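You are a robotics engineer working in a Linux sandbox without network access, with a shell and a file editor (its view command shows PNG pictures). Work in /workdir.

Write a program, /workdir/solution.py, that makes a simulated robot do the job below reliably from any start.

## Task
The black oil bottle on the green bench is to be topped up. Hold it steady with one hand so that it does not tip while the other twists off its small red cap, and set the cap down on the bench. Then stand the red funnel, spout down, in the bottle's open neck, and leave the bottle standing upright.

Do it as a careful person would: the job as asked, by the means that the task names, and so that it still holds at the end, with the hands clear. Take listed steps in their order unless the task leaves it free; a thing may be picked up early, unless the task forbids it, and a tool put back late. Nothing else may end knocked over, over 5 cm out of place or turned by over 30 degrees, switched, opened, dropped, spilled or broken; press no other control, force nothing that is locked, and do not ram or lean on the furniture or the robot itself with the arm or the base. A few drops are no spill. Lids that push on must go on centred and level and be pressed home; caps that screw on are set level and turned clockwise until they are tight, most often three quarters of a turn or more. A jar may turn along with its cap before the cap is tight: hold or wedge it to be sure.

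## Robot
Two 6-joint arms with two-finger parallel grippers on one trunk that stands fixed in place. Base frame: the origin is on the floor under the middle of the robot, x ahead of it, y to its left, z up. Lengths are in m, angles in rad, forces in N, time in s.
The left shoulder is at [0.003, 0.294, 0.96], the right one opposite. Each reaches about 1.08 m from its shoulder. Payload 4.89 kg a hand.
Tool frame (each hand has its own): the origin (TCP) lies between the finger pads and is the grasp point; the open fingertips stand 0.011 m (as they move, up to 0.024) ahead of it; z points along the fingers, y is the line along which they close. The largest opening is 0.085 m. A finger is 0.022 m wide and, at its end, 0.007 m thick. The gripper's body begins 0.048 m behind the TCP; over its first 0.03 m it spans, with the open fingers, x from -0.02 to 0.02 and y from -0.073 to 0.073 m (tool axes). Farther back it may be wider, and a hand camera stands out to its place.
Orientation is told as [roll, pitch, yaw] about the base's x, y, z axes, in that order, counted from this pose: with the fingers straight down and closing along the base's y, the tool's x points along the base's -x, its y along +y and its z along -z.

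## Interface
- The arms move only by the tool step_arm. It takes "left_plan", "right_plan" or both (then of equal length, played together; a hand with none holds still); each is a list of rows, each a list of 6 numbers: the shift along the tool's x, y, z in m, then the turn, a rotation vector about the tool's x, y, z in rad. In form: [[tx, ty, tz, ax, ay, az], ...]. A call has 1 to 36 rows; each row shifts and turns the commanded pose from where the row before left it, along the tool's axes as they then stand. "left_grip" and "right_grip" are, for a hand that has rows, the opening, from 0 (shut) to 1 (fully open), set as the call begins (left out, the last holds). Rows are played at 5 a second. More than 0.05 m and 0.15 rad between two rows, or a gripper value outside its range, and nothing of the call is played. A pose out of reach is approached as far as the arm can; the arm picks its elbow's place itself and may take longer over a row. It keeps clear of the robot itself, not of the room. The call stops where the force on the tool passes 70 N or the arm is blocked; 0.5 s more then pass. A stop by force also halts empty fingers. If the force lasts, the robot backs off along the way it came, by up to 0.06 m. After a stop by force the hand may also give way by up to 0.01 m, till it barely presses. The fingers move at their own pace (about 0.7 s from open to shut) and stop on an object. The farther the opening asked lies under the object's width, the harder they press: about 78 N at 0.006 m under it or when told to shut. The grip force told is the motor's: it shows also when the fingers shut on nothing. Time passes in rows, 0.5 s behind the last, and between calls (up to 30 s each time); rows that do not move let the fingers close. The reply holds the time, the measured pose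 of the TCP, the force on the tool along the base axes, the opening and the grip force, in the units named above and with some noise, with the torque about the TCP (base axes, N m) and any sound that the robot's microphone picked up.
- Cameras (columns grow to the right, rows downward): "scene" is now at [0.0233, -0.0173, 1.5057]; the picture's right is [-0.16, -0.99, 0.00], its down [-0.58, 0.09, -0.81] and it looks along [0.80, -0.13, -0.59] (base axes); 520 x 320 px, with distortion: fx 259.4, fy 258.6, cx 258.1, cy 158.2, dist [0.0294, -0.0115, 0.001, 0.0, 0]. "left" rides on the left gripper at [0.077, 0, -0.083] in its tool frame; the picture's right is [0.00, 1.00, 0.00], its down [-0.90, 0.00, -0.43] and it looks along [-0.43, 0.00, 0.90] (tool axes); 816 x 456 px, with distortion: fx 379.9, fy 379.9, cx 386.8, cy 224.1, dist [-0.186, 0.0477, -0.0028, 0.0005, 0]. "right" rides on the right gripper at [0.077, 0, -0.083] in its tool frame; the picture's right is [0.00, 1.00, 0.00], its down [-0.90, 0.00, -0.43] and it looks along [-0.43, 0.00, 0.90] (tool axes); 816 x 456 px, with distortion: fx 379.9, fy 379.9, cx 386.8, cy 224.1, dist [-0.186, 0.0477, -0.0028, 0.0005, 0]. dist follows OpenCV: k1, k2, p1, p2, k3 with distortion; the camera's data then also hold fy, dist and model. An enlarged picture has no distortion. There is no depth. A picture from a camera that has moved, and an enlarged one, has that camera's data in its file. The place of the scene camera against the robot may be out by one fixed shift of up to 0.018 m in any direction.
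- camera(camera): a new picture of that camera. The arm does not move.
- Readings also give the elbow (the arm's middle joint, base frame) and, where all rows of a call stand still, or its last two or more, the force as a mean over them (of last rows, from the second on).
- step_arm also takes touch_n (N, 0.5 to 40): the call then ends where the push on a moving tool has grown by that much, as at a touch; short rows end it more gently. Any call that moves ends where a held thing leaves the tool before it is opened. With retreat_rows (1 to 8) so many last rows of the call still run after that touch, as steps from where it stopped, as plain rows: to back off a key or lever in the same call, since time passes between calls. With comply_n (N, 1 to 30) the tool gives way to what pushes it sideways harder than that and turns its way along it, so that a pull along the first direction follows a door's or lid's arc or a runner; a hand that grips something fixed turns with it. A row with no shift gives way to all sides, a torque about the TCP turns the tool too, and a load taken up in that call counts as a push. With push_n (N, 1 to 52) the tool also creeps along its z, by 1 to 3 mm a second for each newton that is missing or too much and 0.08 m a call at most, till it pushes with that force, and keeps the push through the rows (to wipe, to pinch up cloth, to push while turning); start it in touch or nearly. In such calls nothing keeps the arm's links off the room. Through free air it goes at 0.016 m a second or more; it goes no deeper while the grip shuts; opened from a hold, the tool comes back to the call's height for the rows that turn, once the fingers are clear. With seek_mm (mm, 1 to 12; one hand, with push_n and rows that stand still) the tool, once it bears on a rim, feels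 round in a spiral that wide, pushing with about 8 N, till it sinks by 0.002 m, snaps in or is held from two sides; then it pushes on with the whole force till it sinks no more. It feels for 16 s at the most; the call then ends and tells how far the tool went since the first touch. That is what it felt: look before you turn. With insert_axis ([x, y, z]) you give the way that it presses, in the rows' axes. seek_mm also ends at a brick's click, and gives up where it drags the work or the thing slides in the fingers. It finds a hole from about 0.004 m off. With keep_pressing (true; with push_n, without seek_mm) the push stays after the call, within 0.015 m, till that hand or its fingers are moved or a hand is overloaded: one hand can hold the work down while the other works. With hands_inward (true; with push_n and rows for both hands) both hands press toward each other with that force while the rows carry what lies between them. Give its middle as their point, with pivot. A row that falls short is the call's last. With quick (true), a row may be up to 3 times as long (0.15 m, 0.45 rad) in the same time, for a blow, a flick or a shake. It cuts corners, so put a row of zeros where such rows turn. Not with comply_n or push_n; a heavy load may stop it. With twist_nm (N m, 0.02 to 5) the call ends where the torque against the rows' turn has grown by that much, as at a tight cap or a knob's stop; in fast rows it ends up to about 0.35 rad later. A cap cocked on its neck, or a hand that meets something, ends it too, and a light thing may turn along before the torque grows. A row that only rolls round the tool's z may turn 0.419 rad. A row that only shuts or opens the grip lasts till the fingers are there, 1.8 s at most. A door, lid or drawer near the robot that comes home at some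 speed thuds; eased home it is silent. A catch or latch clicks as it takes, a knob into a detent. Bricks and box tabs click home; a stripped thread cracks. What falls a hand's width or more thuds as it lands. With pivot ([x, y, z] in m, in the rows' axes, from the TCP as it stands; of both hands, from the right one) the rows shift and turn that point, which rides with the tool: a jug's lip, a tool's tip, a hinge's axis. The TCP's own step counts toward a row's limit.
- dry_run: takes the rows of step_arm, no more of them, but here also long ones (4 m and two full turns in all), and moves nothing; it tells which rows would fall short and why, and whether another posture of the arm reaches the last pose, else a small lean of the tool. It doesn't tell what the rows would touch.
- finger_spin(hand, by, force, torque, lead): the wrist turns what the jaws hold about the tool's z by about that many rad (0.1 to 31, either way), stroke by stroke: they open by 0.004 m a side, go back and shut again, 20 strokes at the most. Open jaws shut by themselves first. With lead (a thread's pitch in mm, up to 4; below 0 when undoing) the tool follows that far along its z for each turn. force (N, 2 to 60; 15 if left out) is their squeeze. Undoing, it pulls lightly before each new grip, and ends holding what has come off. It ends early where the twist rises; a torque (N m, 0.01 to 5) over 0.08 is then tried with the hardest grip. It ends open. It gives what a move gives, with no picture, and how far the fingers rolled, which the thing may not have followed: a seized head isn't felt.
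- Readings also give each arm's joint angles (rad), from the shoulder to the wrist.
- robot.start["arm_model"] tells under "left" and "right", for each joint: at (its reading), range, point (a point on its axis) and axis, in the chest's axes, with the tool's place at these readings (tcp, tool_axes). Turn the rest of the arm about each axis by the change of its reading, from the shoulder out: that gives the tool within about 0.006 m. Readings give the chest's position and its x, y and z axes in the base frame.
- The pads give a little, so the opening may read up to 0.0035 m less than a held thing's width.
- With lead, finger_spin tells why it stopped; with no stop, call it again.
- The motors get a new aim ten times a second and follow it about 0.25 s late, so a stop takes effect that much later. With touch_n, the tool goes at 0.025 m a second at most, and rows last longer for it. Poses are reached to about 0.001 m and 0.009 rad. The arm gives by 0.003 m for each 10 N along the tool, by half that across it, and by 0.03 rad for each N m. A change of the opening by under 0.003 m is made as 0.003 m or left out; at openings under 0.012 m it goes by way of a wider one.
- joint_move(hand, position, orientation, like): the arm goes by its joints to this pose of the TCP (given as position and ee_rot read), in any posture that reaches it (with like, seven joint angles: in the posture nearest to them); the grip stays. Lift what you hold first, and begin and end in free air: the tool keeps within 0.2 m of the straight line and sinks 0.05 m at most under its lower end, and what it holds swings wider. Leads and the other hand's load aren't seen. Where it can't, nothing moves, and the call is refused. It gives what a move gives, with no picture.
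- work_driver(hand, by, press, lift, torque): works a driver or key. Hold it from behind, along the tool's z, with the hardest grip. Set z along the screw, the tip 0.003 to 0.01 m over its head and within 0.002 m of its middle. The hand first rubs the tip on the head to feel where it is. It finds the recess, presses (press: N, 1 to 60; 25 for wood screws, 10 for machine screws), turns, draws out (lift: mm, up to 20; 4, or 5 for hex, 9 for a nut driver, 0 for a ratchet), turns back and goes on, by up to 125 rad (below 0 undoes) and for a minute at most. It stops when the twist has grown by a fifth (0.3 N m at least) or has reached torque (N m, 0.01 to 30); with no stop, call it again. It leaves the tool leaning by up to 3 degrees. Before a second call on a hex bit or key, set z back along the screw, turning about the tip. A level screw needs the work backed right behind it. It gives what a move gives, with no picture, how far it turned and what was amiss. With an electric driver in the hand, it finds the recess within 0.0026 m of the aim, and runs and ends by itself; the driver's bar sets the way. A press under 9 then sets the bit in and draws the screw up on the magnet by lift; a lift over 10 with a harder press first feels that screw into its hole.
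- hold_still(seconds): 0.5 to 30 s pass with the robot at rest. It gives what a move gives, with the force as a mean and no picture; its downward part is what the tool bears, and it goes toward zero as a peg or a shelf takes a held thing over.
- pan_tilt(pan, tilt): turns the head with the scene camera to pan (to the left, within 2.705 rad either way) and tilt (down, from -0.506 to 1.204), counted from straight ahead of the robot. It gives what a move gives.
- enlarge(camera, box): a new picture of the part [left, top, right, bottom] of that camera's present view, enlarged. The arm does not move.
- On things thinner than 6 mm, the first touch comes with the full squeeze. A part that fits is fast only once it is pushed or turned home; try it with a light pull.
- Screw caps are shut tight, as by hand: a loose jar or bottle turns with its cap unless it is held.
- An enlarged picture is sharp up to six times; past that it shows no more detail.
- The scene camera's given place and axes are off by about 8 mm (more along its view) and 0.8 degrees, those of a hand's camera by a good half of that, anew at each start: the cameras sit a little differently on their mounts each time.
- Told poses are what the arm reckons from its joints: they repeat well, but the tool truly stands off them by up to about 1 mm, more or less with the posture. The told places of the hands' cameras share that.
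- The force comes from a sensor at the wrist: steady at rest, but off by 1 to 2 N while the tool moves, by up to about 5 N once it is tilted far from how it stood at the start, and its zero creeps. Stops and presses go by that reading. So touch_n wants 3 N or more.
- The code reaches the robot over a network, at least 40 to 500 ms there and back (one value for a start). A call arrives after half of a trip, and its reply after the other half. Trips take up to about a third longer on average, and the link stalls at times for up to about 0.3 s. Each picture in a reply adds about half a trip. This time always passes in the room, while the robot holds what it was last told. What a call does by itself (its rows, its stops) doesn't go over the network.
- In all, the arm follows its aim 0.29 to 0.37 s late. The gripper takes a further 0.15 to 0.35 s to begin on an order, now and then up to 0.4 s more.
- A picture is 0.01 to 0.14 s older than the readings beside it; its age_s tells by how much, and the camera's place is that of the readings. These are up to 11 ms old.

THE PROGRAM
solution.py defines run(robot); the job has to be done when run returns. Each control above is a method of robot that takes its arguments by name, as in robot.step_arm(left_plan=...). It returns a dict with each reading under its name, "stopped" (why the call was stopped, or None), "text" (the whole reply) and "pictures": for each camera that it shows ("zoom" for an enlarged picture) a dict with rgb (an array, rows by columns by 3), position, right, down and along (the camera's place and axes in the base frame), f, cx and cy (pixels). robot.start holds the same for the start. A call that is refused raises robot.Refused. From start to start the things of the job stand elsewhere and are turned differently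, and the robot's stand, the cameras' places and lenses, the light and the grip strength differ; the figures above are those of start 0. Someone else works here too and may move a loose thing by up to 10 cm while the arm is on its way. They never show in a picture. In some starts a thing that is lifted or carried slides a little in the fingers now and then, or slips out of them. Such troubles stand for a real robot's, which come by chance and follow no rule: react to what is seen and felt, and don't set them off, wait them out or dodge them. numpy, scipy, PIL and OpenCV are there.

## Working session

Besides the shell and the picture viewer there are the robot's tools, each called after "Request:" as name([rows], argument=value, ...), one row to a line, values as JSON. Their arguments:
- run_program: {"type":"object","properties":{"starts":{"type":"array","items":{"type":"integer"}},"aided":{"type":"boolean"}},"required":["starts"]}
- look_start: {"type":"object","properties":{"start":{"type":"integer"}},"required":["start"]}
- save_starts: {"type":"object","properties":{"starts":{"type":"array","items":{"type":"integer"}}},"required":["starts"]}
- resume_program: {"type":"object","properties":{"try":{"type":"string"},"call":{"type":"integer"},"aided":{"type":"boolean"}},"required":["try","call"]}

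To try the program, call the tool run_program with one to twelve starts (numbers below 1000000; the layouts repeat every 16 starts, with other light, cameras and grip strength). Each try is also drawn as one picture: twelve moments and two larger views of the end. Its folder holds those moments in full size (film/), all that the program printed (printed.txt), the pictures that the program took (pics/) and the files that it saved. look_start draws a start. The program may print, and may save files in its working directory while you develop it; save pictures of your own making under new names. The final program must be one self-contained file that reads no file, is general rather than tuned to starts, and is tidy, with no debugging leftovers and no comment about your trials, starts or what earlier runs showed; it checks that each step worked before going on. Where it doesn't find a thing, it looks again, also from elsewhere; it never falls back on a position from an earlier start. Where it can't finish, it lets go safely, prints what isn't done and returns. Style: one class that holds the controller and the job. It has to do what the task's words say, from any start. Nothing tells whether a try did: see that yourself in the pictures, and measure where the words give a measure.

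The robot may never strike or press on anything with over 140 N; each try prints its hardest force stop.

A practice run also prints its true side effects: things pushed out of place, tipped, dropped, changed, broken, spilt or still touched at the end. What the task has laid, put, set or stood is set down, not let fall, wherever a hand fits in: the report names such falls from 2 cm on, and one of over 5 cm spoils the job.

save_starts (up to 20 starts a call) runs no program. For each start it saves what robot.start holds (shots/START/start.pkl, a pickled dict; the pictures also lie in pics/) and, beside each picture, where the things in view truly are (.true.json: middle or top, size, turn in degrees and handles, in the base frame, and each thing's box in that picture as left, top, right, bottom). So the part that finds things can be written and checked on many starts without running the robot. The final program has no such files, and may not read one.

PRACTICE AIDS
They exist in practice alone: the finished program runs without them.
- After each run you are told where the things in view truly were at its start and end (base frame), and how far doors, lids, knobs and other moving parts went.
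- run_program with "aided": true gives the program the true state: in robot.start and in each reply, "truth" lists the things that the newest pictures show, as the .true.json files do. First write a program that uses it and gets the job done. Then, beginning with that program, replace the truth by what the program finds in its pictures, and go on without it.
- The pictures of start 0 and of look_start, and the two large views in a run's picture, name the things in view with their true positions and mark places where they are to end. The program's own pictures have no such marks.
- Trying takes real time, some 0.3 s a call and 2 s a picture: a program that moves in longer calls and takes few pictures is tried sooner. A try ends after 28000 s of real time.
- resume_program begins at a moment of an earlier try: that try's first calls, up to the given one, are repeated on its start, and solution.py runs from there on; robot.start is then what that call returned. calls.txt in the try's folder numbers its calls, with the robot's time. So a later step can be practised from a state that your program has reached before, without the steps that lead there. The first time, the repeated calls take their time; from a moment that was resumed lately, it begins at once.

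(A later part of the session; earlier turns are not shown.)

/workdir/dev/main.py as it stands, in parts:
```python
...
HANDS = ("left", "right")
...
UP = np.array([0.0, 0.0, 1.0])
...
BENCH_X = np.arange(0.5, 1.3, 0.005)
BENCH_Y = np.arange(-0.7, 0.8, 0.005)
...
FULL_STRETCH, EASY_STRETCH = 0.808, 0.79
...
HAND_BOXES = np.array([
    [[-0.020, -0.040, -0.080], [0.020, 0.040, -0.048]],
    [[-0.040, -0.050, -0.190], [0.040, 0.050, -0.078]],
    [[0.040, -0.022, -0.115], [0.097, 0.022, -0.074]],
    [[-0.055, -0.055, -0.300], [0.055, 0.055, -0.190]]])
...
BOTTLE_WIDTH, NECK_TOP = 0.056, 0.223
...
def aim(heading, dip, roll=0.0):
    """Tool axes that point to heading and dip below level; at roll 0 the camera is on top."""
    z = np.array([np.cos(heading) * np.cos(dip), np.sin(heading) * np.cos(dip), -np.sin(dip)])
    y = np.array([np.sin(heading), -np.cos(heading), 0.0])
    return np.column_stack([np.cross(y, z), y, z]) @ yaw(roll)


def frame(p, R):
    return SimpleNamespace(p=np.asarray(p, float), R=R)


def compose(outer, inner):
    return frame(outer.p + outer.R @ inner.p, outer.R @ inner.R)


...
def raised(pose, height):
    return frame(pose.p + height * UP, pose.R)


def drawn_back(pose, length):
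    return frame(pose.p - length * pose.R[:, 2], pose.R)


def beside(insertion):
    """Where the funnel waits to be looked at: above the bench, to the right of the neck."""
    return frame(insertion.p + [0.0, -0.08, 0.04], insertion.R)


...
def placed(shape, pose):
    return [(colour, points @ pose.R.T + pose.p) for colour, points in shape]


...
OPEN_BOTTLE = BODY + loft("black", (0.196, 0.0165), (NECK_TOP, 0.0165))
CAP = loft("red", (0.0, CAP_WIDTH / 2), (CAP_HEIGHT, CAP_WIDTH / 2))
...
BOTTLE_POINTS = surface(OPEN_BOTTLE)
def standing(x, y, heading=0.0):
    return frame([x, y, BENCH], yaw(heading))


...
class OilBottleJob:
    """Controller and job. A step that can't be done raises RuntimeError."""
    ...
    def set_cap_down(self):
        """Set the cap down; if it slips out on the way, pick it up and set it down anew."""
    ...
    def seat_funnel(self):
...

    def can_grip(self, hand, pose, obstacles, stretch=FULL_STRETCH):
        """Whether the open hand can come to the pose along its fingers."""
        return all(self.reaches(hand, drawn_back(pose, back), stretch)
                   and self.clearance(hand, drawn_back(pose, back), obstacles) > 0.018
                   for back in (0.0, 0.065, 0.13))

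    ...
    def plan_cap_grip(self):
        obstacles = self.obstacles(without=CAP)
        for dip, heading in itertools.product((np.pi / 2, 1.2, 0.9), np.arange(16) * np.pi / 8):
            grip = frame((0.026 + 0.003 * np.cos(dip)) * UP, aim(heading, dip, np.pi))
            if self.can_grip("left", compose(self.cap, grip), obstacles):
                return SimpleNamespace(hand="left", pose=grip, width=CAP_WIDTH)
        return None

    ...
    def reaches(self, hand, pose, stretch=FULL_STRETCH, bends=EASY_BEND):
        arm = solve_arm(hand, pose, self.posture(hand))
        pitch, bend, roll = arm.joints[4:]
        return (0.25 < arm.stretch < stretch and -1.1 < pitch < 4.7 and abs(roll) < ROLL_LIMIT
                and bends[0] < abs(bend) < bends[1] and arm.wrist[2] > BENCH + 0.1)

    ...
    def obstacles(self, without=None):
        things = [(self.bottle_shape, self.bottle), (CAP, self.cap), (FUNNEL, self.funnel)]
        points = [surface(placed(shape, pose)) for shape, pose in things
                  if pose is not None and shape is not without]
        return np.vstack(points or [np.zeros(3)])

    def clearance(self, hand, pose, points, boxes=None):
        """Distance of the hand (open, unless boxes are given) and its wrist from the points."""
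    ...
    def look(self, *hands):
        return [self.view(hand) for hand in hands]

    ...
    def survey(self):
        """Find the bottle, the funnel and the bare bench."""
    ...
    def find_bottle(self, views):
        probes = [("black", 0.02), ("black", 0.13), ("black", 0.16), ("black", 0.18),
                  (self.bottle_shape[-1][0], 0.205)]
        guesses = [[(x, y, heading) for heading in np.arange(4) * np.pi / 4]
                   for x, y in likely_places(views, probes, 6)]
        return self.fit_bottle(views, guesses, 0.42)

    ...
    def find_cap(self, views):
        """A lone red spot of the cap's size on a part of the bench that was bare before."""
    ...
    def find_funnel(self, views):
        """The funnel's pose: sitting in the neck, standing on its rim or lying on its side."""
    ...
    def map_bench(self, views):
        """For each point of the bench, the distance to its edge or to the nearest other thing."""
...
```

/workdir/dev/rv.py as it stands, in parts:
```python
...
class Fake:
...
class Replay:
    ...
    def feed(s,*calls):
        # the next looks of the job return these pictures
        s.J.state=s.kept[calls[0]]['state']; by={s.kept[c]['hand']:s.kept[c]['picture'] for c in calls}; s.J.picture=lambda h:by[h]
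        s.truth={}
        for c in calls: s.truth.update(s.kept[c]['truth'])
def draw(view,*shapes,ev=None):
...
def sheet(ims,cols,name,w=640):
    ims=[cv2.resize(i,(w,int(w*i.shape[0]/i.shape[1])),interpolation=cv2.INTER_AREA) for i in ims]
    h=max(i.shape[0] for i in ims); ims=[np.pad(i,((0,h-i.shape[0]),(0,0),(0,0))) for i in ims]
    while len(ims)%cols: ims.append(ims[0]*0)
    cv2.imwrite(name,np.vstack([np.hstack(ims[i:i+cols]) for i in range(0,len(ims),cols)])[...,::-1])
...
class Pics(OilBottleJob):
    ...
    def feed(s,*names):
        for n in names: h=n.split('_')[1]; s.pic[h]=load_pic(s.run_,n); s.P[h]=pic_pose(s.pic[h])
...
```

View /tmp/a.png

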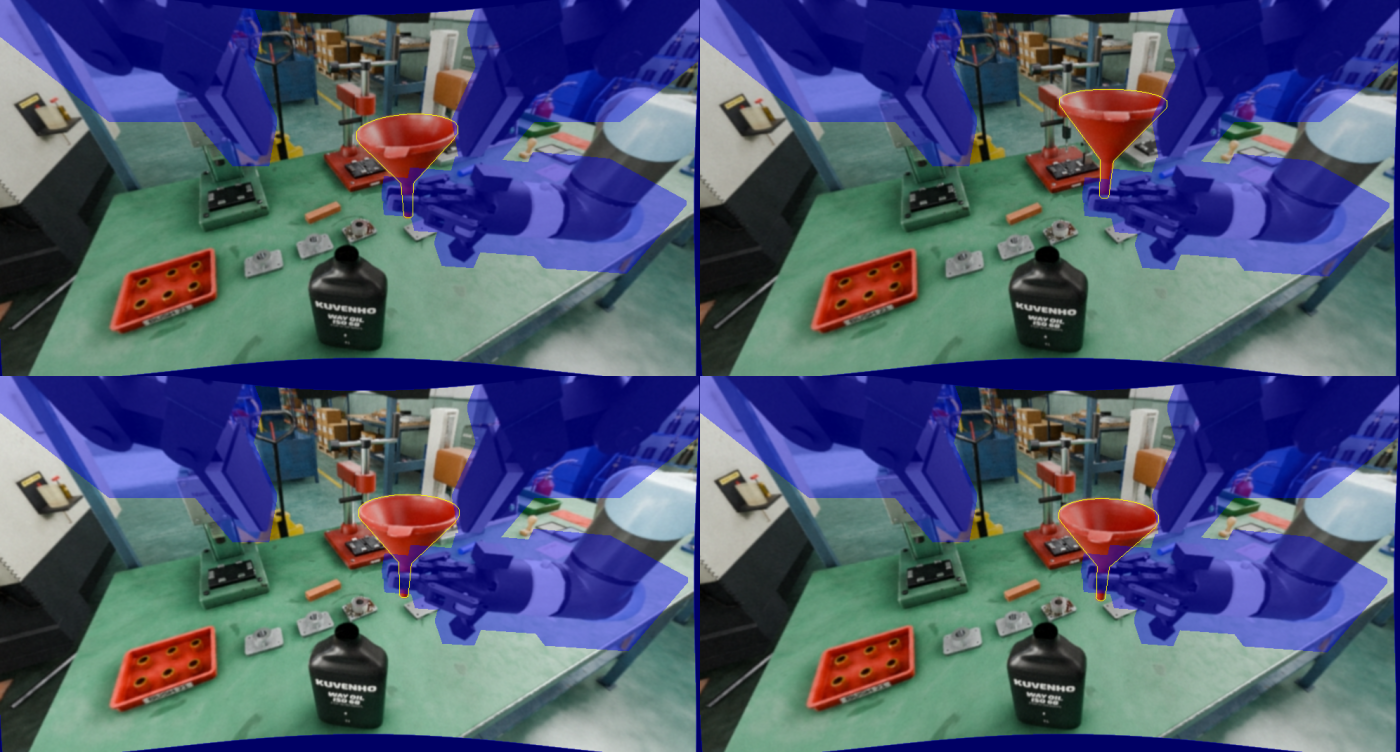

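```bash
cd /workdir && cat > dev/t20.py <<'EOF'
import sys; sys.path.insert(0,'dev')
from rv import *
class J0(OilBottleJob):
    def posture(s,h): return -1
J=J0(Fake())
for n in ('083','159'):
    b,L,former=pickle.load(open(f'/tmp/case{n}.pkl','rb')); axis=L.R[:,2]; tip=L.p+.125*axis; depth=min(tip[0]-.015,.03); up=np.arctan2(axis[2],axis[0]); body=BOTTLE_POINTS@b.R.T+b.p
    print(n,'bottle hd',np.degrees(np.arctan2(b.R[1,0],b.R[0,0])))
    for lean,twist in ((0,0),(0,.12),(0,-.12),(.12,0),(.12,.12),(.12,-.12),(.2,0),(.2,.12),(.2,-.12)):
        row=[]
        for hd in np.arange(4,18)*.1:
            R=aim(hd,up+lean,np.pi+twist); pose=frame(b.p+(NECK_TOP-depth)*UP-R@tip,R)
            ok=''.join('.' if J.reaches('right',s) else 'x' for s in (pose,raised(pose,.04),beside(pose),drawn_back(pose,.11)))
            row.append(f"{J.clearance('right',pose,body,HAND_BOXES)*1e3:3.0f}{ok}")
        print(f'{lean:5.2f}{twist:6.2f}',' '.join(row))
EOF
python3 dev/t20.py
```

```text
083 bottle hd -124.08340698164719
 0.00  0.00   0xxxx   0xxxx   0xxxx   0xxxx   0xxxx   0xxxx   0xx.x   0....   0....   0.x..   0xx..   0xx..   0xx..   0xx.x
 0.00  0.12   0xxxx   0xxxx   0xx.x   0....   0....   0....   0....   0....   0....   0.x..   0xx..   0xx..   0xx..   0xx.x
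 0.00 -0.12   0....   0....   0....   0xxxx   0xxxx   0xxxx   0xxxx   0xxxx   0xxxx   0xx..   0xx..   0xx..   0xx..   0xx.x
 0.12  0.00   1xxxx   1xxxx   1xxxx   1xxxx   1xxxx   1xxxx   1xxxx   1xxxx   1xxxx   1xxxx   1xx..   1xxx.   1xxx.   2xxxx
 0.12  0.12   0xxxx   0xxxx   0....   0....   1....   1....   1.x..   0.x..   0xx..   0xx..   1xx..   1xxx.   2xxx.   3xxxx
 0.12 -0.12   2xx..   1.x..   0.x..   0..x.   0xxxx   1xxxx   2xxxx   1xxxx   1xxxx   0xxxx   0xxxx   0xxxx   1xxx.   3xxxx
 0.20  0.00   8xxxx   6xxxx   6xxxx   5xxxx   5xxxx   6xxxx   7xxxx   6xxxx   5xxxx   5xxxx   6xxxx   7xxxx   8xxxx  10xxxx
 0.20  0.12   6xx..   6xx..   6xx..   5.x..   5.x..   6.x..   7xx..   6xx..   5xx..   5xxx.   6xxx.   7xxxx   9xxxx  11xxxx
 0.20 -0.12   8xx..   6xx..   6xx..   5.x..   5.x..   6.x..   7xx..   6xx..   5xx..   5xx..   6xxxx   6xxxx   7xxxx   9xxxx
159 bottle hd -124.01351659810076
 0.00  0.00   3xxxx   2xxxx   1xxxx   1xxxx   2xxxx   3xxxx   4xxxx   3xxxx   2xx..   1.x..   1xx..   2xx..   3xx..   5xxxx
 0.00  0.12   3xxxx   2xxxx   1xx.x   1....   2....   3....   4....   3....   2.x..   1xx..   1xx..   2xx..   3xxx.   5xxxx
 0.00 -0.12   3.x..   2....   1....   1..x.   2xxxx   4xxxx   4xxxx   3xxxx   2xxxx   1xxxx   1xxxx   2xx..   4xx..   6xxxx
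 0.12  0.00  12xxxx  11xxxx  10xxxx  10xxxx  11xxxx  12xxxx  12xxxx  11xxxx  11xxxx  10xxxx  10xxxx  11xxxx  12xxxx  14xxxx
 0.12  0.12  11xx..  10xx..  10.x..  10.x..  11.x..  12.x..  12.x..  11xx..  10xx..  10xx..  10xxx.  11xxx.  13xxxx  15xxxx
 0.12 -0.12  12xx..  11xx..  10.x..  10.x..  10.x..  12.x..  12.xxx  11xxxx  11xxxx  10xxxx  10xxxx  10xxxx  12xxxx  14xxxx
 0.20  0.00  17xxxx  16xxxx  15xxxx  15xxxx  15xxxx  16xxxx  16xxxx  15xxxx  15xxxx  15xxxx  15xxxx  17xxxx  18xxxx  21xxxx
 0.20  0.12  18xx..  16xx..  15xx..  15xxx.  15xxxx  16xxxx  16xxxx  15xxxx  15xxxx  15xxxx  15xxxx  17xxxx  18xxxx  21xxxx
 0.20 -0.12  17xxxx  16xxxx  15xx..  15xx..  15xx..  16xx..  16xx..  15xx..  15xx..  15xxx.  15xxx.  17xxxx  18xxxx  20xxxx
```

```bash
cd /workdir && md5sum solution.py dev/main.py
```

```text
113ab183b0132bc23b24d9afd2c320c1  solution.py
113ab183b0132bc23b24d9afd2c320c1  dev/main.py
```

Request:
run_program(starts=[208,209,210,211,212,213,214,215,216,217,218,219])

```text
start 208: the program ran to its end; ended at 182 s after 102 calls; force stops 0; side effects: none; picture: runs/059_start208/film.png
truly, at the start (base frame, m): way oil bottle middle [0.859, 0.113, 0.961], turned -140.0 degrees; funnel middle [0.856, -0.252, 0.912], turned 109.0 degrees
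truly, at the end (base frame, m): way oil bottle middle [0.8, 0.133, 0.961], turned -140.0 degrees; funnel middle [0.809, 0.128, 1.077], turned -29.0 degrees
truly, parts that move: tapping fixture toggle clamp turns from 0 (shut) to 85 (open) degrees: 85 at the start, 85 to 85 on the way, 85 at the end; tapping fixture clamp arm turns from 0 (shut) to 85 (open) degrees: 85 at the start, 85 to 85 on the way, 85 at the end; marker head slides from 0 (shut) to 95 (open) mm: 0 at the start, 0 to 0 on the way, 0 at the end
Done: the cap is on the bench and the funnel stands in the upright bottle.

start 209: the program ran to its end; ended at 149 s after 89 calls; force stops 0; side effects: none; picture: runs/059_start209/film.png
truly, at the start (base frame, m): way oil bottle middle [0.769, 0.174, 0.961], turned -153.0 degrees; funnel middle [0.84, -0.201, 0.912], turned -94.0 degrees
truly, at the end (base frame, m): way oil bottle middle [0.768, 0.174, 0.961], turned -153.0 degrees; funnel middle [0.758, 0.173, 1.078], turned -176.0 degrees
Done: the cap is on the bench and the funnel stands in the upright bottle.

start 210: the program ran to its end; ended at 160 s after 111 calls; force stops 0; side effects: none; picture: runs/059_start210/film.png
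truly, at the start (base frame, m): way oil bottle middle [0.835, 0.134, 0.961], turned 179.0 degrees; funnel middle [0.769, -0.233, 0.912], turned 58.0 degrees
truly, at the end (base frame, m): way oil bottle middle [0.794, 0.134, 0.961], turned -170.0 degrees; funnel middle [0.803, 0.136, 1.077], turned 15.0 degrees
Not done: set the cap down (it slipped out and could not be taken again).

start 211: the program ran to its end; ended at 178 s after 111 calls; force stops 0; side effects: none; picture: runs/059_start211/film.png
truly, at the start (base frame, m): way oil bottle middle [0.95, 0.07, 0.961], turned -135.0 degrees; funnel middle [0.842, -0.092, 0.912], turned 171.0 degrees
truly, at the end (base frame, m): way oil bottle middle [0.834, 0.205, 0.961], turned -124.0 degrees; funnel middle [0.833, 0.194, 1.078], turned -94.0 degrees
truly, parts that move: tapping fixture clamp arm turns from 0 (shut) to 85 (open) degrees: 85 at the start, 85 to 85 on the way, 85 at the end; tapping fixture toggle clamp turns from 0 (shut) to 85 (open) degrees: 85 at the start, 85 to 85 on the way, 85 at the end; tapping slide slides from 0 (shut) to 63 (open) mm: 0 at the start, 0 to 0 on the way, 0 at the end
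Done: the cap is on the bench and the funnel stands in the upright bottle.

start 212: the program ran to its end; ended at 214 s after 142 calls; force stops 0; side effects: none; picture: runs/059_start212/film.png
truly, at the start (base frame, m): way oil bottle middle [0.808, 0.342, 0.961], turned -85.0 degrees; funnel middle [0.739, -0.12, 0.912], turned -122.0 degrees; lid middle [0.808, 0.342, 1.065], turned -85.0 degrees
truly, at the end (base frame, m): way oil bottle middle [0.741, 0.324, 0.961], turned -109.0 degrees; funnel middle [0.731, 0.324, 1.078], turned -179.0 degrees
truly, parts that move: marker power switch turns from 0 (shut) to 90 (open) degrees: 0 at the start, 0 to 0 on the way, 0 at the end; marker head slides from 0 (shut) to 95 (open) mm: 0 at the start, 0 to 0 on the way, 0 at the end
Done: the cap is on the bench and the funnel stands in the upright bottle.

start 213: the program ran to its end; ended at 181 s after 111 calls; force stops 0; side effects: none; picture: runs/059_start213/film.png
truly, at the start (base frame, m): way oil bottle middle [0.857, 0.298, 0.961], turned 127.0 degrees; funnel middle [0.792, -0.041, 0.912], turned 98.0 degrees
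truly, at the end (base frame, m): way oil bottle middle [0.802, 0.259, 0.961], turned -168.0 degrees; funnel middle [0.811, 0.257, 1.077], turned -11.0 degrees
Done: the cap is on the bench and the funnel stands in the upright bottle.

start 214: the program ran to its end; ended at 153 s after 96 calls; force stops 0; side effects: none; picture: runs/059_start214/film.png
truly, at the start (base frame, m): way oil bottle middle [0.771, 0.233, 0.961], turned 15.0 degrees; funnel middle [0.831, -0.177, 0.912], turned -128.0 degrees; lid middle [0.771, 0.233, 1.065], turned 15.0 degrees
truly, at the end (base frame, m): way oil bottle middle [0.772, 0.23, 0.961], turned 12.0 degrees; funnel middle [0.762, 0.229, 1.077], turned -165.0 degrees
Done: the cap is on the bench and the funnel stands in the upright bottle.

start 215: the program ran to its end; ended at 178 s after 111 calls; force stops 0; side effects: none; picture: runs/059_start215/film.png
truly, at the start (base frame, m): way oil bottle middle [0.879, 0.368, 0.961], turned 21.0 degrees; funnel middle [0.824, -0.22, 0.912], turned 157.0 degrees
truly, at the end (base frame, m): way oil bottle middle [0.804, 0.279, 0.961], turned 37.0 degrees; funnel middle [0.806, 0.27, 1.076], turned -77.0 degrees
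Done: the cap is on the bench and the funnel stands in the upright bottle.

start 216: the program ran to its end; ended at 193 s after 94 calls; force stops 0; side effects: none; picture: runs/059_start216/film.png
truly, at the start (base frame, m): way oil bottle middle [0.823, 0.001, 0.961], turned 66.0 degrees; funnel middle [0.883, -0.296, 0.912], turned -167.0 degrees
truly, at the end (base frame, m): way oil bottle middle [0.811, 0.184, 0.961], turned 79.0 degrees; funnel middle [0.801, 0.186, 1.078], turned 167.0 degrees
Done: the cap is on the bench and the funnel stands in the upright bottle.

start 217: the program ran to its end; ended at 167 s after 94 calls; force stops 0; side effects: none; picture: runs/059_start217/film.png
truly, at the start (base frame, m): way oil bottle middle [0.843, 0.122, 0.961], turned 42.0 degrees; funnel middle [0.899, -0.243, 0.912], turned 127.0 degrees
truly, at the end (base frame, m): way oil bottle middle [0.812, 0.181, 0.961], turned 80.0 degrees; funnel middle [0.805, 0.174, 1.077], turned -137.0 degrees
Done: the cap is on the bench and the funnel stands in the upright bottle.

start 218: the program ran to its end; ended at 200 s after 112 calls; force stops 0; side effects: none; picture: runs/059_start218/film.png
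truly, at the start (base frame, m): way oil bottle middle [0.789, 0.069, 0.961], turned 106.0 degrees; funnel middle [0.964, -0.041, 0.912], turned 67.0 degrees
truly, at the end (base frame, m): way oil bottle middle [0.775, 0.091, 0.961], turned 64.0 degrees; funnel middle [0.785, 0.091, 1.077], turned 4.0 degrees
truly, parts that move: tapping fixture toggle clamp turns from 0 (shut) to 85 (open) degrees: 85 at the start, 85 to 85 on the way, 85 at the end; tapping fixture clamp arm turns from 0 (shut) to 85 (open) degrees: 85 at the start, 85 to 85 on the way, 85 at the end; tapping slide slides from 0 (shut) to 63 (open) mm: 0 at the start, 0 to 0 on the way, 0 at the end; tapping crank turns from 0 (shut) to 360 (open) degrees: 0 at the start, 0 to 0 on the way, 0 at the end; marker head slides from 0 (shut) to 95 (open) mm: 0 at the start, 0 to 0 on the way, 0 at the end
Done: the cap is on the bench and the funnel stands in the upright bottle.

start 219: the program ran to its end; ended at 231 s after 151 calls; force stops 0; side effects: none; picture: runs/059_start219/film.png
truly, at the start (base frame, m): way oil bottle middle [0.806, 0.085, 0.961], turned 4.0 degrees; funnel middle [0.794, -0.25, 0.912], turned 97.0 degrees; lid middle [0.806, 0.085, 1.065], turned 4.0 degrees
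truly, at the end (base frame, m): way oil bottle middle [0.796, 0.125, 0.961], turned 3.0 degrees; funnel middle [0.794, 0.135, 1.079], turned 105.0 degrees
truly, parts that move: vice jaw slides from 0 (shut) to 80 (open) mm: 0 at the start, 0 to 0 on the way, 0 at the end; marker start button slides from 0 (shut) to 3 (open) mm: -0 at the start, -0 to -0 on the way, -0 at the end; marker power switch turns from 0 (shut) to 90 (open) degrees: 0 at the start, 0 to 0 on the way, 0 at the end; vice screw bar turns from 0 (shut) to 200 (open) degrees: 0 at the start, 0 to 0 on the way, 0 at the end
Done: the cap is on the bench and the funnel stands in the upright bottle.
```

```bash
cd /workdir; ls runs/059_start210/pics | grep png | tr '\n' ' '; echo; sed -n 50,76p runs/059_start210/calls.txt | tr '\n' ';'
```

```text
000_left.png 000_right.png 000_scene.png 010_left.png 011_right.png 012_left.png 013_right.png 017_left.png 018_right.png 020_left.png 021_right.png 023_left.png 024_right.png 039_left.png 040_right.png 044_left.png 045_right.png 047_left.png 048_right.png 050_left.png 051_right.png 058_left.png 061_left.png 079_left.png 080_right.png 081_left.png 082_right.png 086_right.png 088_right.png 090_right.png 097_left.png 104_left.png 107_left.png 111_left.png 129_left.png 130_right.png 
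50 55.8 s camera;51 58.2 s step_arm;52 58.3 s camera;53 59.3 s step_arm;54 84.8 s finger_spin;55 86.9 s step_arm;56 87.0 s dry_run;57 89.3 s step_arm;58 90.8 s step_arm;59 92.8 s step_arm;60 94.2 s step_arm;61 96.2 s step_arm;62 96.2 s dry_run;63 99.3 s step_arm;64 99.4 s dry_run;65 105.1 s step_arm;66 105.2 s camera;67 105.3 s camera;68 105.5 s camera;69 105.6 s camera;70 108.0 s dry_run;71 111.4 s step_arm;72 111.4 s camera;73 112.8 s step_arm;74 112.9 s camera;75 114.3 s step_arm;76 114.3 s camera;
```

View /workdir/runs/059_start210/film.png

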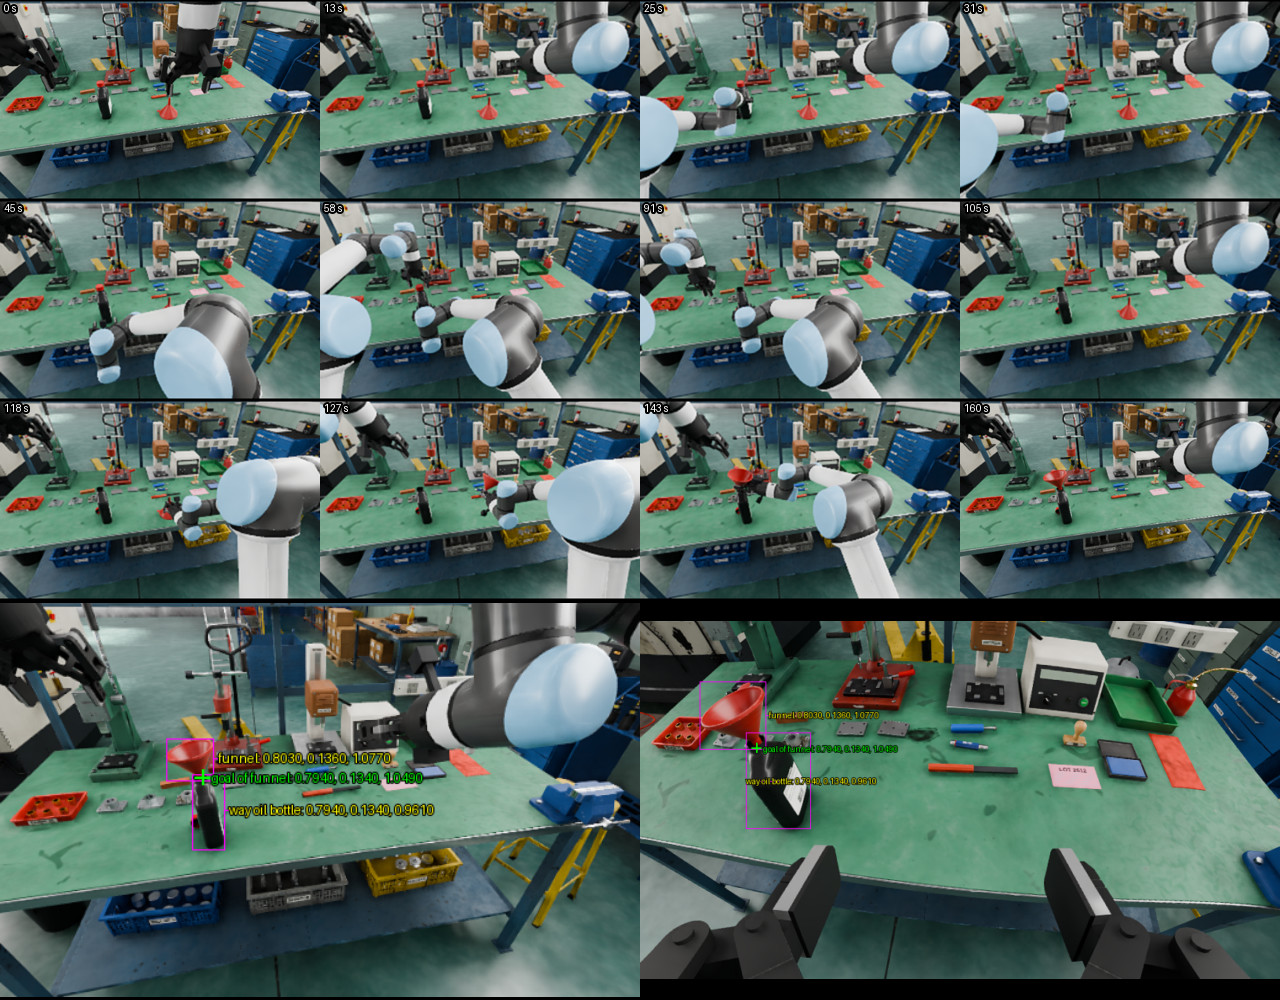

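```bash
cd /workdir && cat > dev/t21.py <<'EOF'
import sys; sys.path.insert(0,'dev')
from rv import *
run='059_start210'; J=Pics(run); print({k:(v*1e3).round(2).tolist() for k,v in J.mount.items()})
J.feed('039_left','040_right'); V=J.look(*HANDS); J.find_bottle(V); J.funnel=J.find_funnel(V); J.map_bench(V); print(J.bottle.p,J.funnel.p)
J.bottle_shape=OPEN_BOTTLE; J.bottle=standing(.794,.134,np.radians(-170))
J.feed('079_left','080_right'); V=J.look(*HANDS); J.cap=J.find_cap(V); print('cap',J.cap and (J.cap.p,J.cap.contrast))
sheet([draw(v,placed(CAP,J.cap)) for v in J.look(*HANDS)],2,'/tmp/a.png',w=800)
ob=J.obstacles(without=CAP)
for hand,post,roll in (('left',1,np.pi),('left',-1,0.),('right',1,np.pi)):
  J.posture=lambda h:post
  for dip in (np.pi/2,1.2,.9,.7,.5):
    row=[]
    for hd in np.arange(-8,8)*np.pi/8:
        P=compose(J.cap,frame((0.026+0.003*np.cos(dip))*UP,aim(hd,dip,roll)))
        r=all(J.reaches(hand,drawn_back(P,b)) for b in (0,.065,.13)); c=min(J.clearance(hand,drawn_back(P,b),ob) for b in (0,.065,.13))
        row.append(f"{c*1e3:4.0f}{'*' if r else ' '}")
    print(hand,post,f'{dip:.1f}',''.join(row))
EOF
python3 dev/t21.py
```

```text
{'left': [0.85, 0.04, 0.05], 'right': [-2.02, 0.72, 0.15]}
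[0.798 0.134 0.85 ] [ 0.763 -0.24   0.85 ]
cap (array([0.858, 0.184, 0.85 ]), np.float64(0.6861765042617438))
left 1 1.6   -7*  -7*  -7*  -7*  -7*  -7*  -7*  -7*  -7*  -7*  -7*  -7*  -7*  -7*  -7*  -7*
left 1 1.2    0   10   17   15*   8*   0*   0*   0*   0*   0*   0* -18* -34  -26  -14    0 
left 1 0.9    0   11   27   26    9*   2*   0*   0*   0*   0*   0*  -0* -12   -8    0    0 
left 1 0.7    0    0    0    0    0*   0*   0*   0*   0*   0*   0    0    0    0    0    0 
left 1 0.5    0    0    0    0    0*   0*   0    0    0    0    0    0    0    0    0    0 
left -1 1.6    0    0    0    0    0    0    0    0    0    0    0    0    0    0    0    0 
left -1 1.2    0    0    0    0    0    0    0    0    0    0    0    0    0    0    0    0 
left -1 0.9    0    0    2    1    0    0    0*   0* -17* -27    0    0    0    0    0    0 
left -1 0.7    0   13   21   19   11    2    0*   0* -13* -28*   0    0    0    0    0    0 
left -1 0.5    0   12   28   27   10    2    0*   0*   0*  -1*   0    0    0    0    0    0 
right 1 1.6  -31  -31  -31  -31  -31  -31  -31  -31  -31  -31  -31  -31  -31  -31  -31  -31 
right 1 1.2    0    9   11   11    8    0    0    0    0    0   -1    0   -7  -11  -13   -6 
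right 1 0.9    0   11   27   26    9    2    0    0    0*   0*   0*   0*   0    0    0    0 
right 1 0.7    0    0    0    0    0    0    0    0    0*   0*   0*   0*   0*   0    0    0 
right 1 0.5    0    0    0    0    0    0    0    0    0    0    0    0    0    0    0    0 
```

View /tmp/a.png

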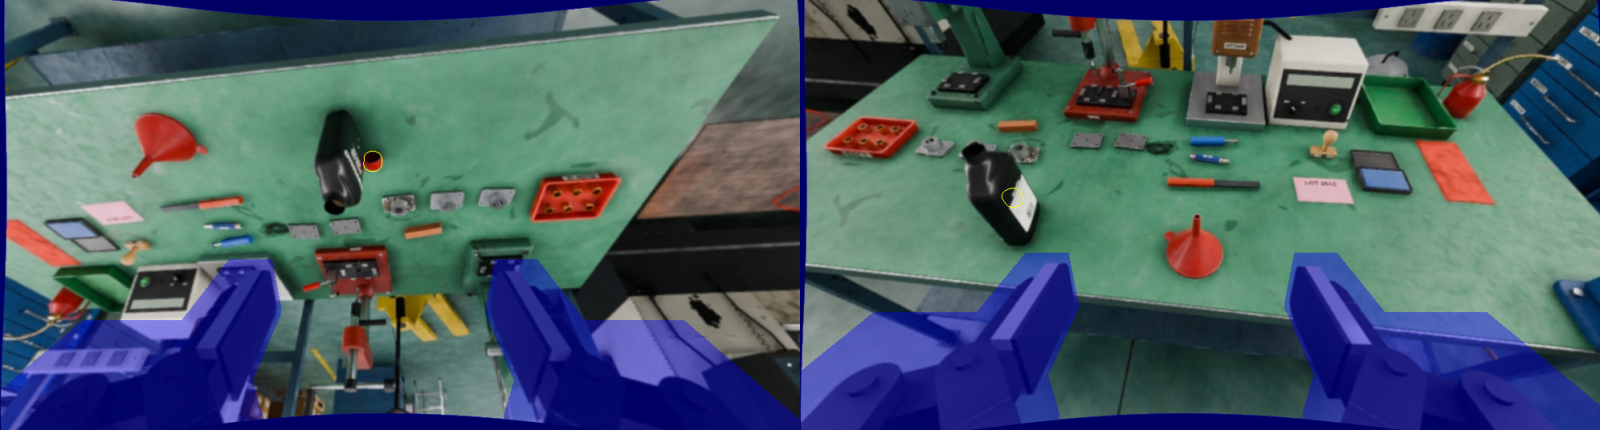

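```bash
cd /workdir && cat > dev/t22.py <<'EOF'
import sys,time; sys.path.insert(0,'dev')
from rv import *
class J0(OilBottleJob):
    def posture(s,h): return 1
J=J0(Fake()); J.bottle_shape=OPEN_BOTTLE; r=np.random.default_rng(0)
spots=[(.794,.134,-170),(.768,.174,-153),(.834,.205,-124),(.741,.324,-109),(.802,.259,-168),(.804,.279,37),(.811,.184,79),(.775,.091,64)]
res=[]
while len(res)<120:
    x,y,a=spots[r.integers(8)]; J.bottle=standing(x,y,np.radians(a)); p=J.bottle.p+[r.normal(0.02,.06),r.normal(.09,.07),0]
    ob=J.obstacles(without=CAP)
    if np.linalg.norm(ob[:,:2]-p[:2],axis=1).min()<.022 or p[0]<.7: continue
    cap=standing(*p[:2]); best=[]
    for dips,n in (((np.pi/2,1.2,.9),16),((np.pi/2,1.35,1.2,1.05,.9),32)):
        b=0
        for dip in dips:
            for hd in np.arange(n)*2*np.pi/n:
                P=compose(cap,frame((0.026+0.003*np.cos(dip))*UP,aim(hd,dip,np.pi)))
                if b<.02 and all(J.reaches('left',drawn_back(P,k)) for k in (0,.065,.13)): b=max(b,min(J.clearance('left',drawn_back(P,k),ob) for k in (0,.065,.13)))
        best.append(b)
    res.append(best)
res=np.array(res)
for m in (.018,.012,.008): print(m,(res>m).mean(0))
EOF
python3 dev/t22.py
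```

```text
0.018 [0.842 0.883]
0.012 [0.9   0.917]
0.008 [0.933 0.933]
```

```bash
cd /workdir && python3 - <<'EOF'
s = open('dev/main.py').read()
for old,new in (
('def can_grip(self, hand, pose, obstacles, stretch=FULL_STRETCH):','def can_grip(self, hand, pose, obstacles, stretch=FULL_STRETCH, margin=0.018):'),
('and self.clearance(hand, drawn_back(pose, back), obstacles) > 0.018','and self.clearance(hand, drawn_back(pose, back), obstacles) > margin'),
('''        for dip, heading in itertools.product((np.pi / 2, 1.2, 0.9), np.arange(16) * np.pi / 8):
''','''        for margin, dip, heading in itertools.product((0.018, 0.009), (np.pi / 2, 1.2, 0.9),
                                                      np.arange(16) * np.pi / 8):
'''),
('if self.can_grip("left", compose(self.cap, grip), obstacles):','if self.can_grip("left", compose(self.cap, grip), obstacles, margin=margin):')):
    assert s.count(old)==1,old
    s=s.replace(old,new)
open('dev/main.py','w').write(s)
EOF
awk 'length>100{print FILENAME": "FNR}' dev/main.py; cp dev/main.py dev/main_v10.py
cat > dev/x9.py <<'EOF'


def _run(self):
    self.mount.update({k: np.array(v) / 1e3 for k, v in {'left': [0.85, 0.04, 0.05], 'right': [-2.02, 0.72, 0.15]}.items()})
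    self.bottle_shape = OPEN_BOTTLE; self.measured_foot = np.array([0.794, 0.134, 0.85])
    self.survey(); self.room = np.maximum(self.room, 0.005 * (np.hypot(*np.meshgrid(BENCH_X - .858, BENCH_Y - .184, indexing='ij')) < .04))
    self.set_cap_down(); self.seat_funnel(); print('undone', self.undone)
OilBottleJob.run = _run
EOF
cat dev/main.py dev/x9.py dev/wrap.py > solution.py
(python3 dev/fake.py 0 20 cap > /tmp/f1.txt &  python3 dev/fake.py 20 40 cap > /tmp/f2.txt; wait); cat /tmp/f1.txt /tmp/f2.txt | cut -c1-260
```

```text
2 E 0.75 b [0.852 0.301] -147 f [ 0.911 -0.111] | Not done: set the cap down (it slipped out and could not be taken again). | ['cap dropped at [0.9  0.22] [0. 0. 1.]'] b [0.832 0.241]
9 E 0.7 b [0.8   0.223] 100 f [ 0.877 -0.062] | Not done: set the cap down (it slipped out and could not be taken again). | ['cap dropped at [0.899 0.22 ] [0. 0. 1.]'] b [0.8   0.223]
13 E 0.75 b [0.93 0.3 ] -86 f [ 0.84  -0.054] | Not done: set the cap down, stand the funnel in the neck (the left hand has no clear way). | ['skew 0.33', 'cap dropped at [0.929 0.229] [0. 0. 1.]'] b [0.811 0.245]
15 E 0.75 b [0.924 0.127] -164 f [ 0.907 -0.262] | Done: the cap is on the bench and the funnel stands in the upright bottle. | ['cap dropped at [0.858 0.348] [0. 0. 1.]', 'short left [0.84  0.299 1.172] [-0.017  0.935  0.     0.094  1.029  1.571  1.118] 0.816
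17 E 0.75 b [0.833 0.206] -47 f [ 0.859 -0.2  ] |  not be cleared (there is no free place on the bench).
Not done: set the cap down, stand the funnel in the neck (there is no free place on the bench). | ['cap dropped at [0.819 0.047] [0. 0. 1.]'] b [0.823 0.206]
18 E 0.75 b [0.91  0.104] -150 f [ 0.961 -0.153] | Done: the cap is on the bench and the funnel stands in the upright bottle. | ['skew -0.33', 'cap dropped at [0.925 0.269] [0. 0. 1.]', 'short left [0.844 0.28  1.173] [0.007 0.984 0.    0.    0.984 1.571 0.611
Counter({'Done: the cap is on the bench and the funnel stands in the upright bottle.': 16, 'skewed': 4, 'Not done: set the cap down (it slipped out and could not be taken again).': 2, 'Not done: set the cap down, stand the funnel in the neck (the left hand has
20 E 0.75 b [0.875 0.045] 8 f [ 0.885 -0.281] | Done: the cap is on the bench and the funnel stands in the upright bottle. | ['cap dropped at [0.958 0.102] [0. 0. 1.]', 'short left [0.817 0.253 1.209] [ 0.043  0.933  0.     0.     0.933  1.571 -2.304] 0.825'] 
22 E 0.75 b [0.838 0.033] 55 f [ 0.912 -0.287] | Done: the cap is on the bench and the funnel stands in the upright bottle. | ['cap dropped at [0.849 0.316] [0. 0. 1.]', 'short left [0.851 0.336 1.172] [-0.063  0.984  0.     0.     0.984  1.571 -0.261] 0.821']
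23 E 0.65 b [0.8   0.048] -139 f [ 0.757 -0.243] | Not done: set the cap down, stand the funnel in the neck (the left hand has no clear way). | ['cap dropped at [ 0.776 -0.026] [0. 0. 1.]'] b [0.77  0.068]
24 E 0.7 b [0.817 0.213] 2 f [ 0.856 -0.152] | Not done: set the cap down (it slipped out and could not be taken again). | ['cap dropped at [0.879 0.259] [0. 0. 1.]'] b [0.817 0.213]
27 E 0.65 b [0.754 0.045] -63 f [ 0.731 -0.248] | Not done: set the cap down (it slipped out and could not be taken again). | ['cap dropped at [0.833 0.045] [0. 0. 1.]'] b [0.744 0.045]
28 E 0.7 b [0.884 0.283] -168 f [ 0.787 -0.214] | Done: the cap is on the bench and the funnel stands in the upright bottle. | ['cap dropped at [0.79  0.321] [0. 0. 1.]', 'short left [0.827 0.27  1.192] [0.021 0.956 0.    0.    0.956 1.571 2.196] 0.821'] b [0.
33 E 0.75 b [0.89  0.336] -88 f [ 0.909 -0.207] | Not done: set the cap down (it slipped out and could not be taken again). | ['cap dropped at [0.891 0.094] [0. 0. 1.]'] b [0.82  0.196]
34 E 0.65 b [0.832 0.09 ] 54 f [ 0.853 -0.124] | Done: the cap is on the bench and the funnel stands in the upright bottle. | ['cap dropped at [0.72  0.231] [0. 0. 1.]', 'short left [0.782 0.15  1.209] [0.183 0.93  0.    0.    0.93  1.571 1.334] 0.822'] b [0.7
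35 E 0.65 b [0.774 0.346] 161 f [ 0.743 -0.3  ] | Not done: set the cap down (it slipped out and could not be taken again). | ['cap dropped at [0.821 0.34 ] [0. 0. 1.]'] b [0.744 0.326]
Counter({'Done: the cap is on the bench and the funnel stands in the upright bottle.': 15, 'Not done: set the cap down (it slipped out and could not be taken again).': 4, 'Not done: set the cap down, stand the funnel in the neck (the left hand has no clear way
```

Request:
resume_program(try="059_start210", call=65)

```text
start 210: the program ran to its end; ended at 193 s after 68 calls; force stops 0; side effects: none; picture: runs/060_start210/film.png
truly, at the start (base frame, m): way oil bottle middle [0.835, 0.134, 0.961], turned 179.0 degrees; funnel middle [0.769, -0.233, 0.912], turned 58.0 degrees
truly, at the end (base frame, m): way oil bottle middle [0.793, 0.129, 0.961], turned -178.0 degrees; funnel middle [0.803, 0.13, 1.078], turned 12.0 degrees
truly, parts that move: tapping slide slides from 0 (shut) to 63 (open) mm: 0 at the start, 0 to 0 on the way, 0 at the end; tapping fixture clamp arm turns from 0 (shut) to 85 (open) degrees: 85 at the start, 85 to 85 on the way, 85 at the end; tapping crank turns from 0 (shut) to 360 (open) degrees: 0 at the start, 0 to 0 on the way, 0 at the end
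undone []
```

```bash
cd /workdir && sed '/seat_funnel/q' $(ls -d runs/*_start210 | tail -1)/log.txt | cut -c1-150
```

```text
  0  105.1  survey
  2  105.1   find_bottle -> [0.794 0.134 0.85 ] c=0.71/0.72
  2  105.1   find_funnel -> [ 0.764 -0.24   0.85 ] c=0.92/0.95
  2  105.1  set_cap_down
  4  105.1   find_cap -> [0.858 0.183 0.85 ] 0.76 
  4  105.1   plan_cap_grip -> left [0.    0.    0.027] hd -113 dip 69
  4  105.1   close_in left [0.    0.    0.027] hd -113 dip 69 .. [0.858 0.183 0.85 ] hd 0 dip -90
  6  113.0    travel -> True left [0.876 0.227 0.998] hd -113 dip 69 q [-0.03  1.    0.    0.45  1.29  1.24 -2.01]
  7  113.0    track_cap -> [0.846 0.177 0.85 ] 0.83 
  9  114.5    track_cap -> [0.845 0.174 0.85 ] 0.83 
 11  115.9    track_cap -> [0.842 0.172 0.85 ] 0.51 
 12  117.0   close_in -> True
 13  118.5    . step_arm left grip 51 [0.842 0.172 0.878] gap 0.0512 0.0 F [2.5, 0.4, 0.7]  
 14  120.0    . step_arm left grip 0 [0.843 0.172 0.878] gap 0.0221 72.3 F [2.0, 0.8, 1.8]  
 14  120.0   grasp -> True
 15  122.1    . step_arm left  [0.843 0.172 0.912] gap 0.0221 71.9 F [1.4, -0.1, 0.9]  
 15  122.1   put_down left
 15  122.1    plan_put_down -> [0.763 0.272 0.872] hd -113 dip 69
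 17  123.9    travel -> True left [0.763 0.272 0.917] hd -113 dip 69 q [-0.09  0.66  0.    1.26  1.75  1.25 -2.08]
 18  127.0     . step_arm left  [0.762 0.272 0.878] gap 0.0221 71.6 F [0.8, -0.8, 2.4] stopped in row 13 (left hand): the force on the tool changed by
 18  127.0    follow -> SHORT left by [-0.7 -0.1 25.4] rot 0.00
 19  128.4    . step_arm left grip 30 [0.762 0.272 0.878] gap 0.0304 0.0 F [1.3, -0.9, 1.1]  
 20  130.1    . step_arm left grip 85 [0.762 0.272 0.878] gap 0.0848 0.0 F [0.5, -0.7, 2.2]  
 21  132.0   put_down -> True
 22  132.0   track_cap -> [0.763 0.279 0.85 ] 0.68 
 22  132.0  seat_funnel
```

```bash
cd /workdir && ls dev | head -80 && md5sum solution.py dev/main.py dev/main_v9.py dev/main_v10.py && diff dev/main_v9.py dev/main_v10.py; ls runs | tail -30
```

```text
bench_edge.py
cal.pkl
cal.py
data1.pkl
e1.py
e2.py
e3.py
e4.py
e5.py
e6.py
f1.py
fake.py
fing.py
lib.py
main.py
main_v1.py
main_v10.py
main_v2.py
main_v3.py
main_v4.py
main_v5.py
main_v6.py
main_v7.py
main_v8.py
main_v9.py
mk.py
prof.py
rv.py
sab.py
sab2.py
scenes.pkl
see.py
sheet.py
summ.py
t0.py
t1.py
t10.py
t11.py
t12.py
t13.py
t14.py
t15.py
t16.py
t17.py
t18.py
t19.py
t2.py
t20.py
t21.py
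t22.py
t3.py
t4.py
t5.py
t6.py
t7.py
t8.py
t9.py
t_kin.py
wrap.py
x1.py
x2.py
x3.py
x4.py
x5.py
x6.py
x7.py
x8.py
x9.py
7fcaf90671abd60f6d60304a356d6047  solution.py
aa765c5ae5e311a2abffd8dd9ed92441  dev/main.py
113ab183b0132bc23b24d9afd2c320c1  dev/main_v9.py
aa765c5ae5e311a2abffd8dd9ed92441  dev/main_v10.py
695c695
<     def can_grip(self, hand, pose, obstacles, stretch=FULL_STRETCH):
---
>     def can_grip(self, hand, pose, obstacles, stretch=FULL_STRETCH, margin=0.018):
698c698
<                    and self.clearance(hand, drawn_back(pose, back), obstacles) > 0.018
---
>                    and self.clearance(hand, drawn_back(pose, back), obstacles) > margin
709c709,710
<         for dip, heading in itertools.product((np.pi / 2, 1.2, 0.9), np.arange(16) * np.pi / 8):
---
>         for margin, dip, heading in itertools.product((0.018, 0.009), (np.pi / 2, 1.2, 0.9),
>                                                       np.arange(16) * np.pi / 8):
711c712
<             if self.can_grip("left", compose(self.cap, grip), obstacles):
---
>             if self.can_grip("left", compose(self.cap, grip), obstacles, margin=margin):
057_start190
057_start191
057_start192
057_start193
057_start194
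058_start196
058_start197
058_start198
058_start199
058_start200
058_start201
058_start202
058_start203
058_start204
058_start205
058_start206
058_start207
059_start208
059_start209
059_start210
059_start211
059_start212
059_start213
059_start214
059_start215
059_start216
059_start217
059_start218
059_start219
060_start210
```

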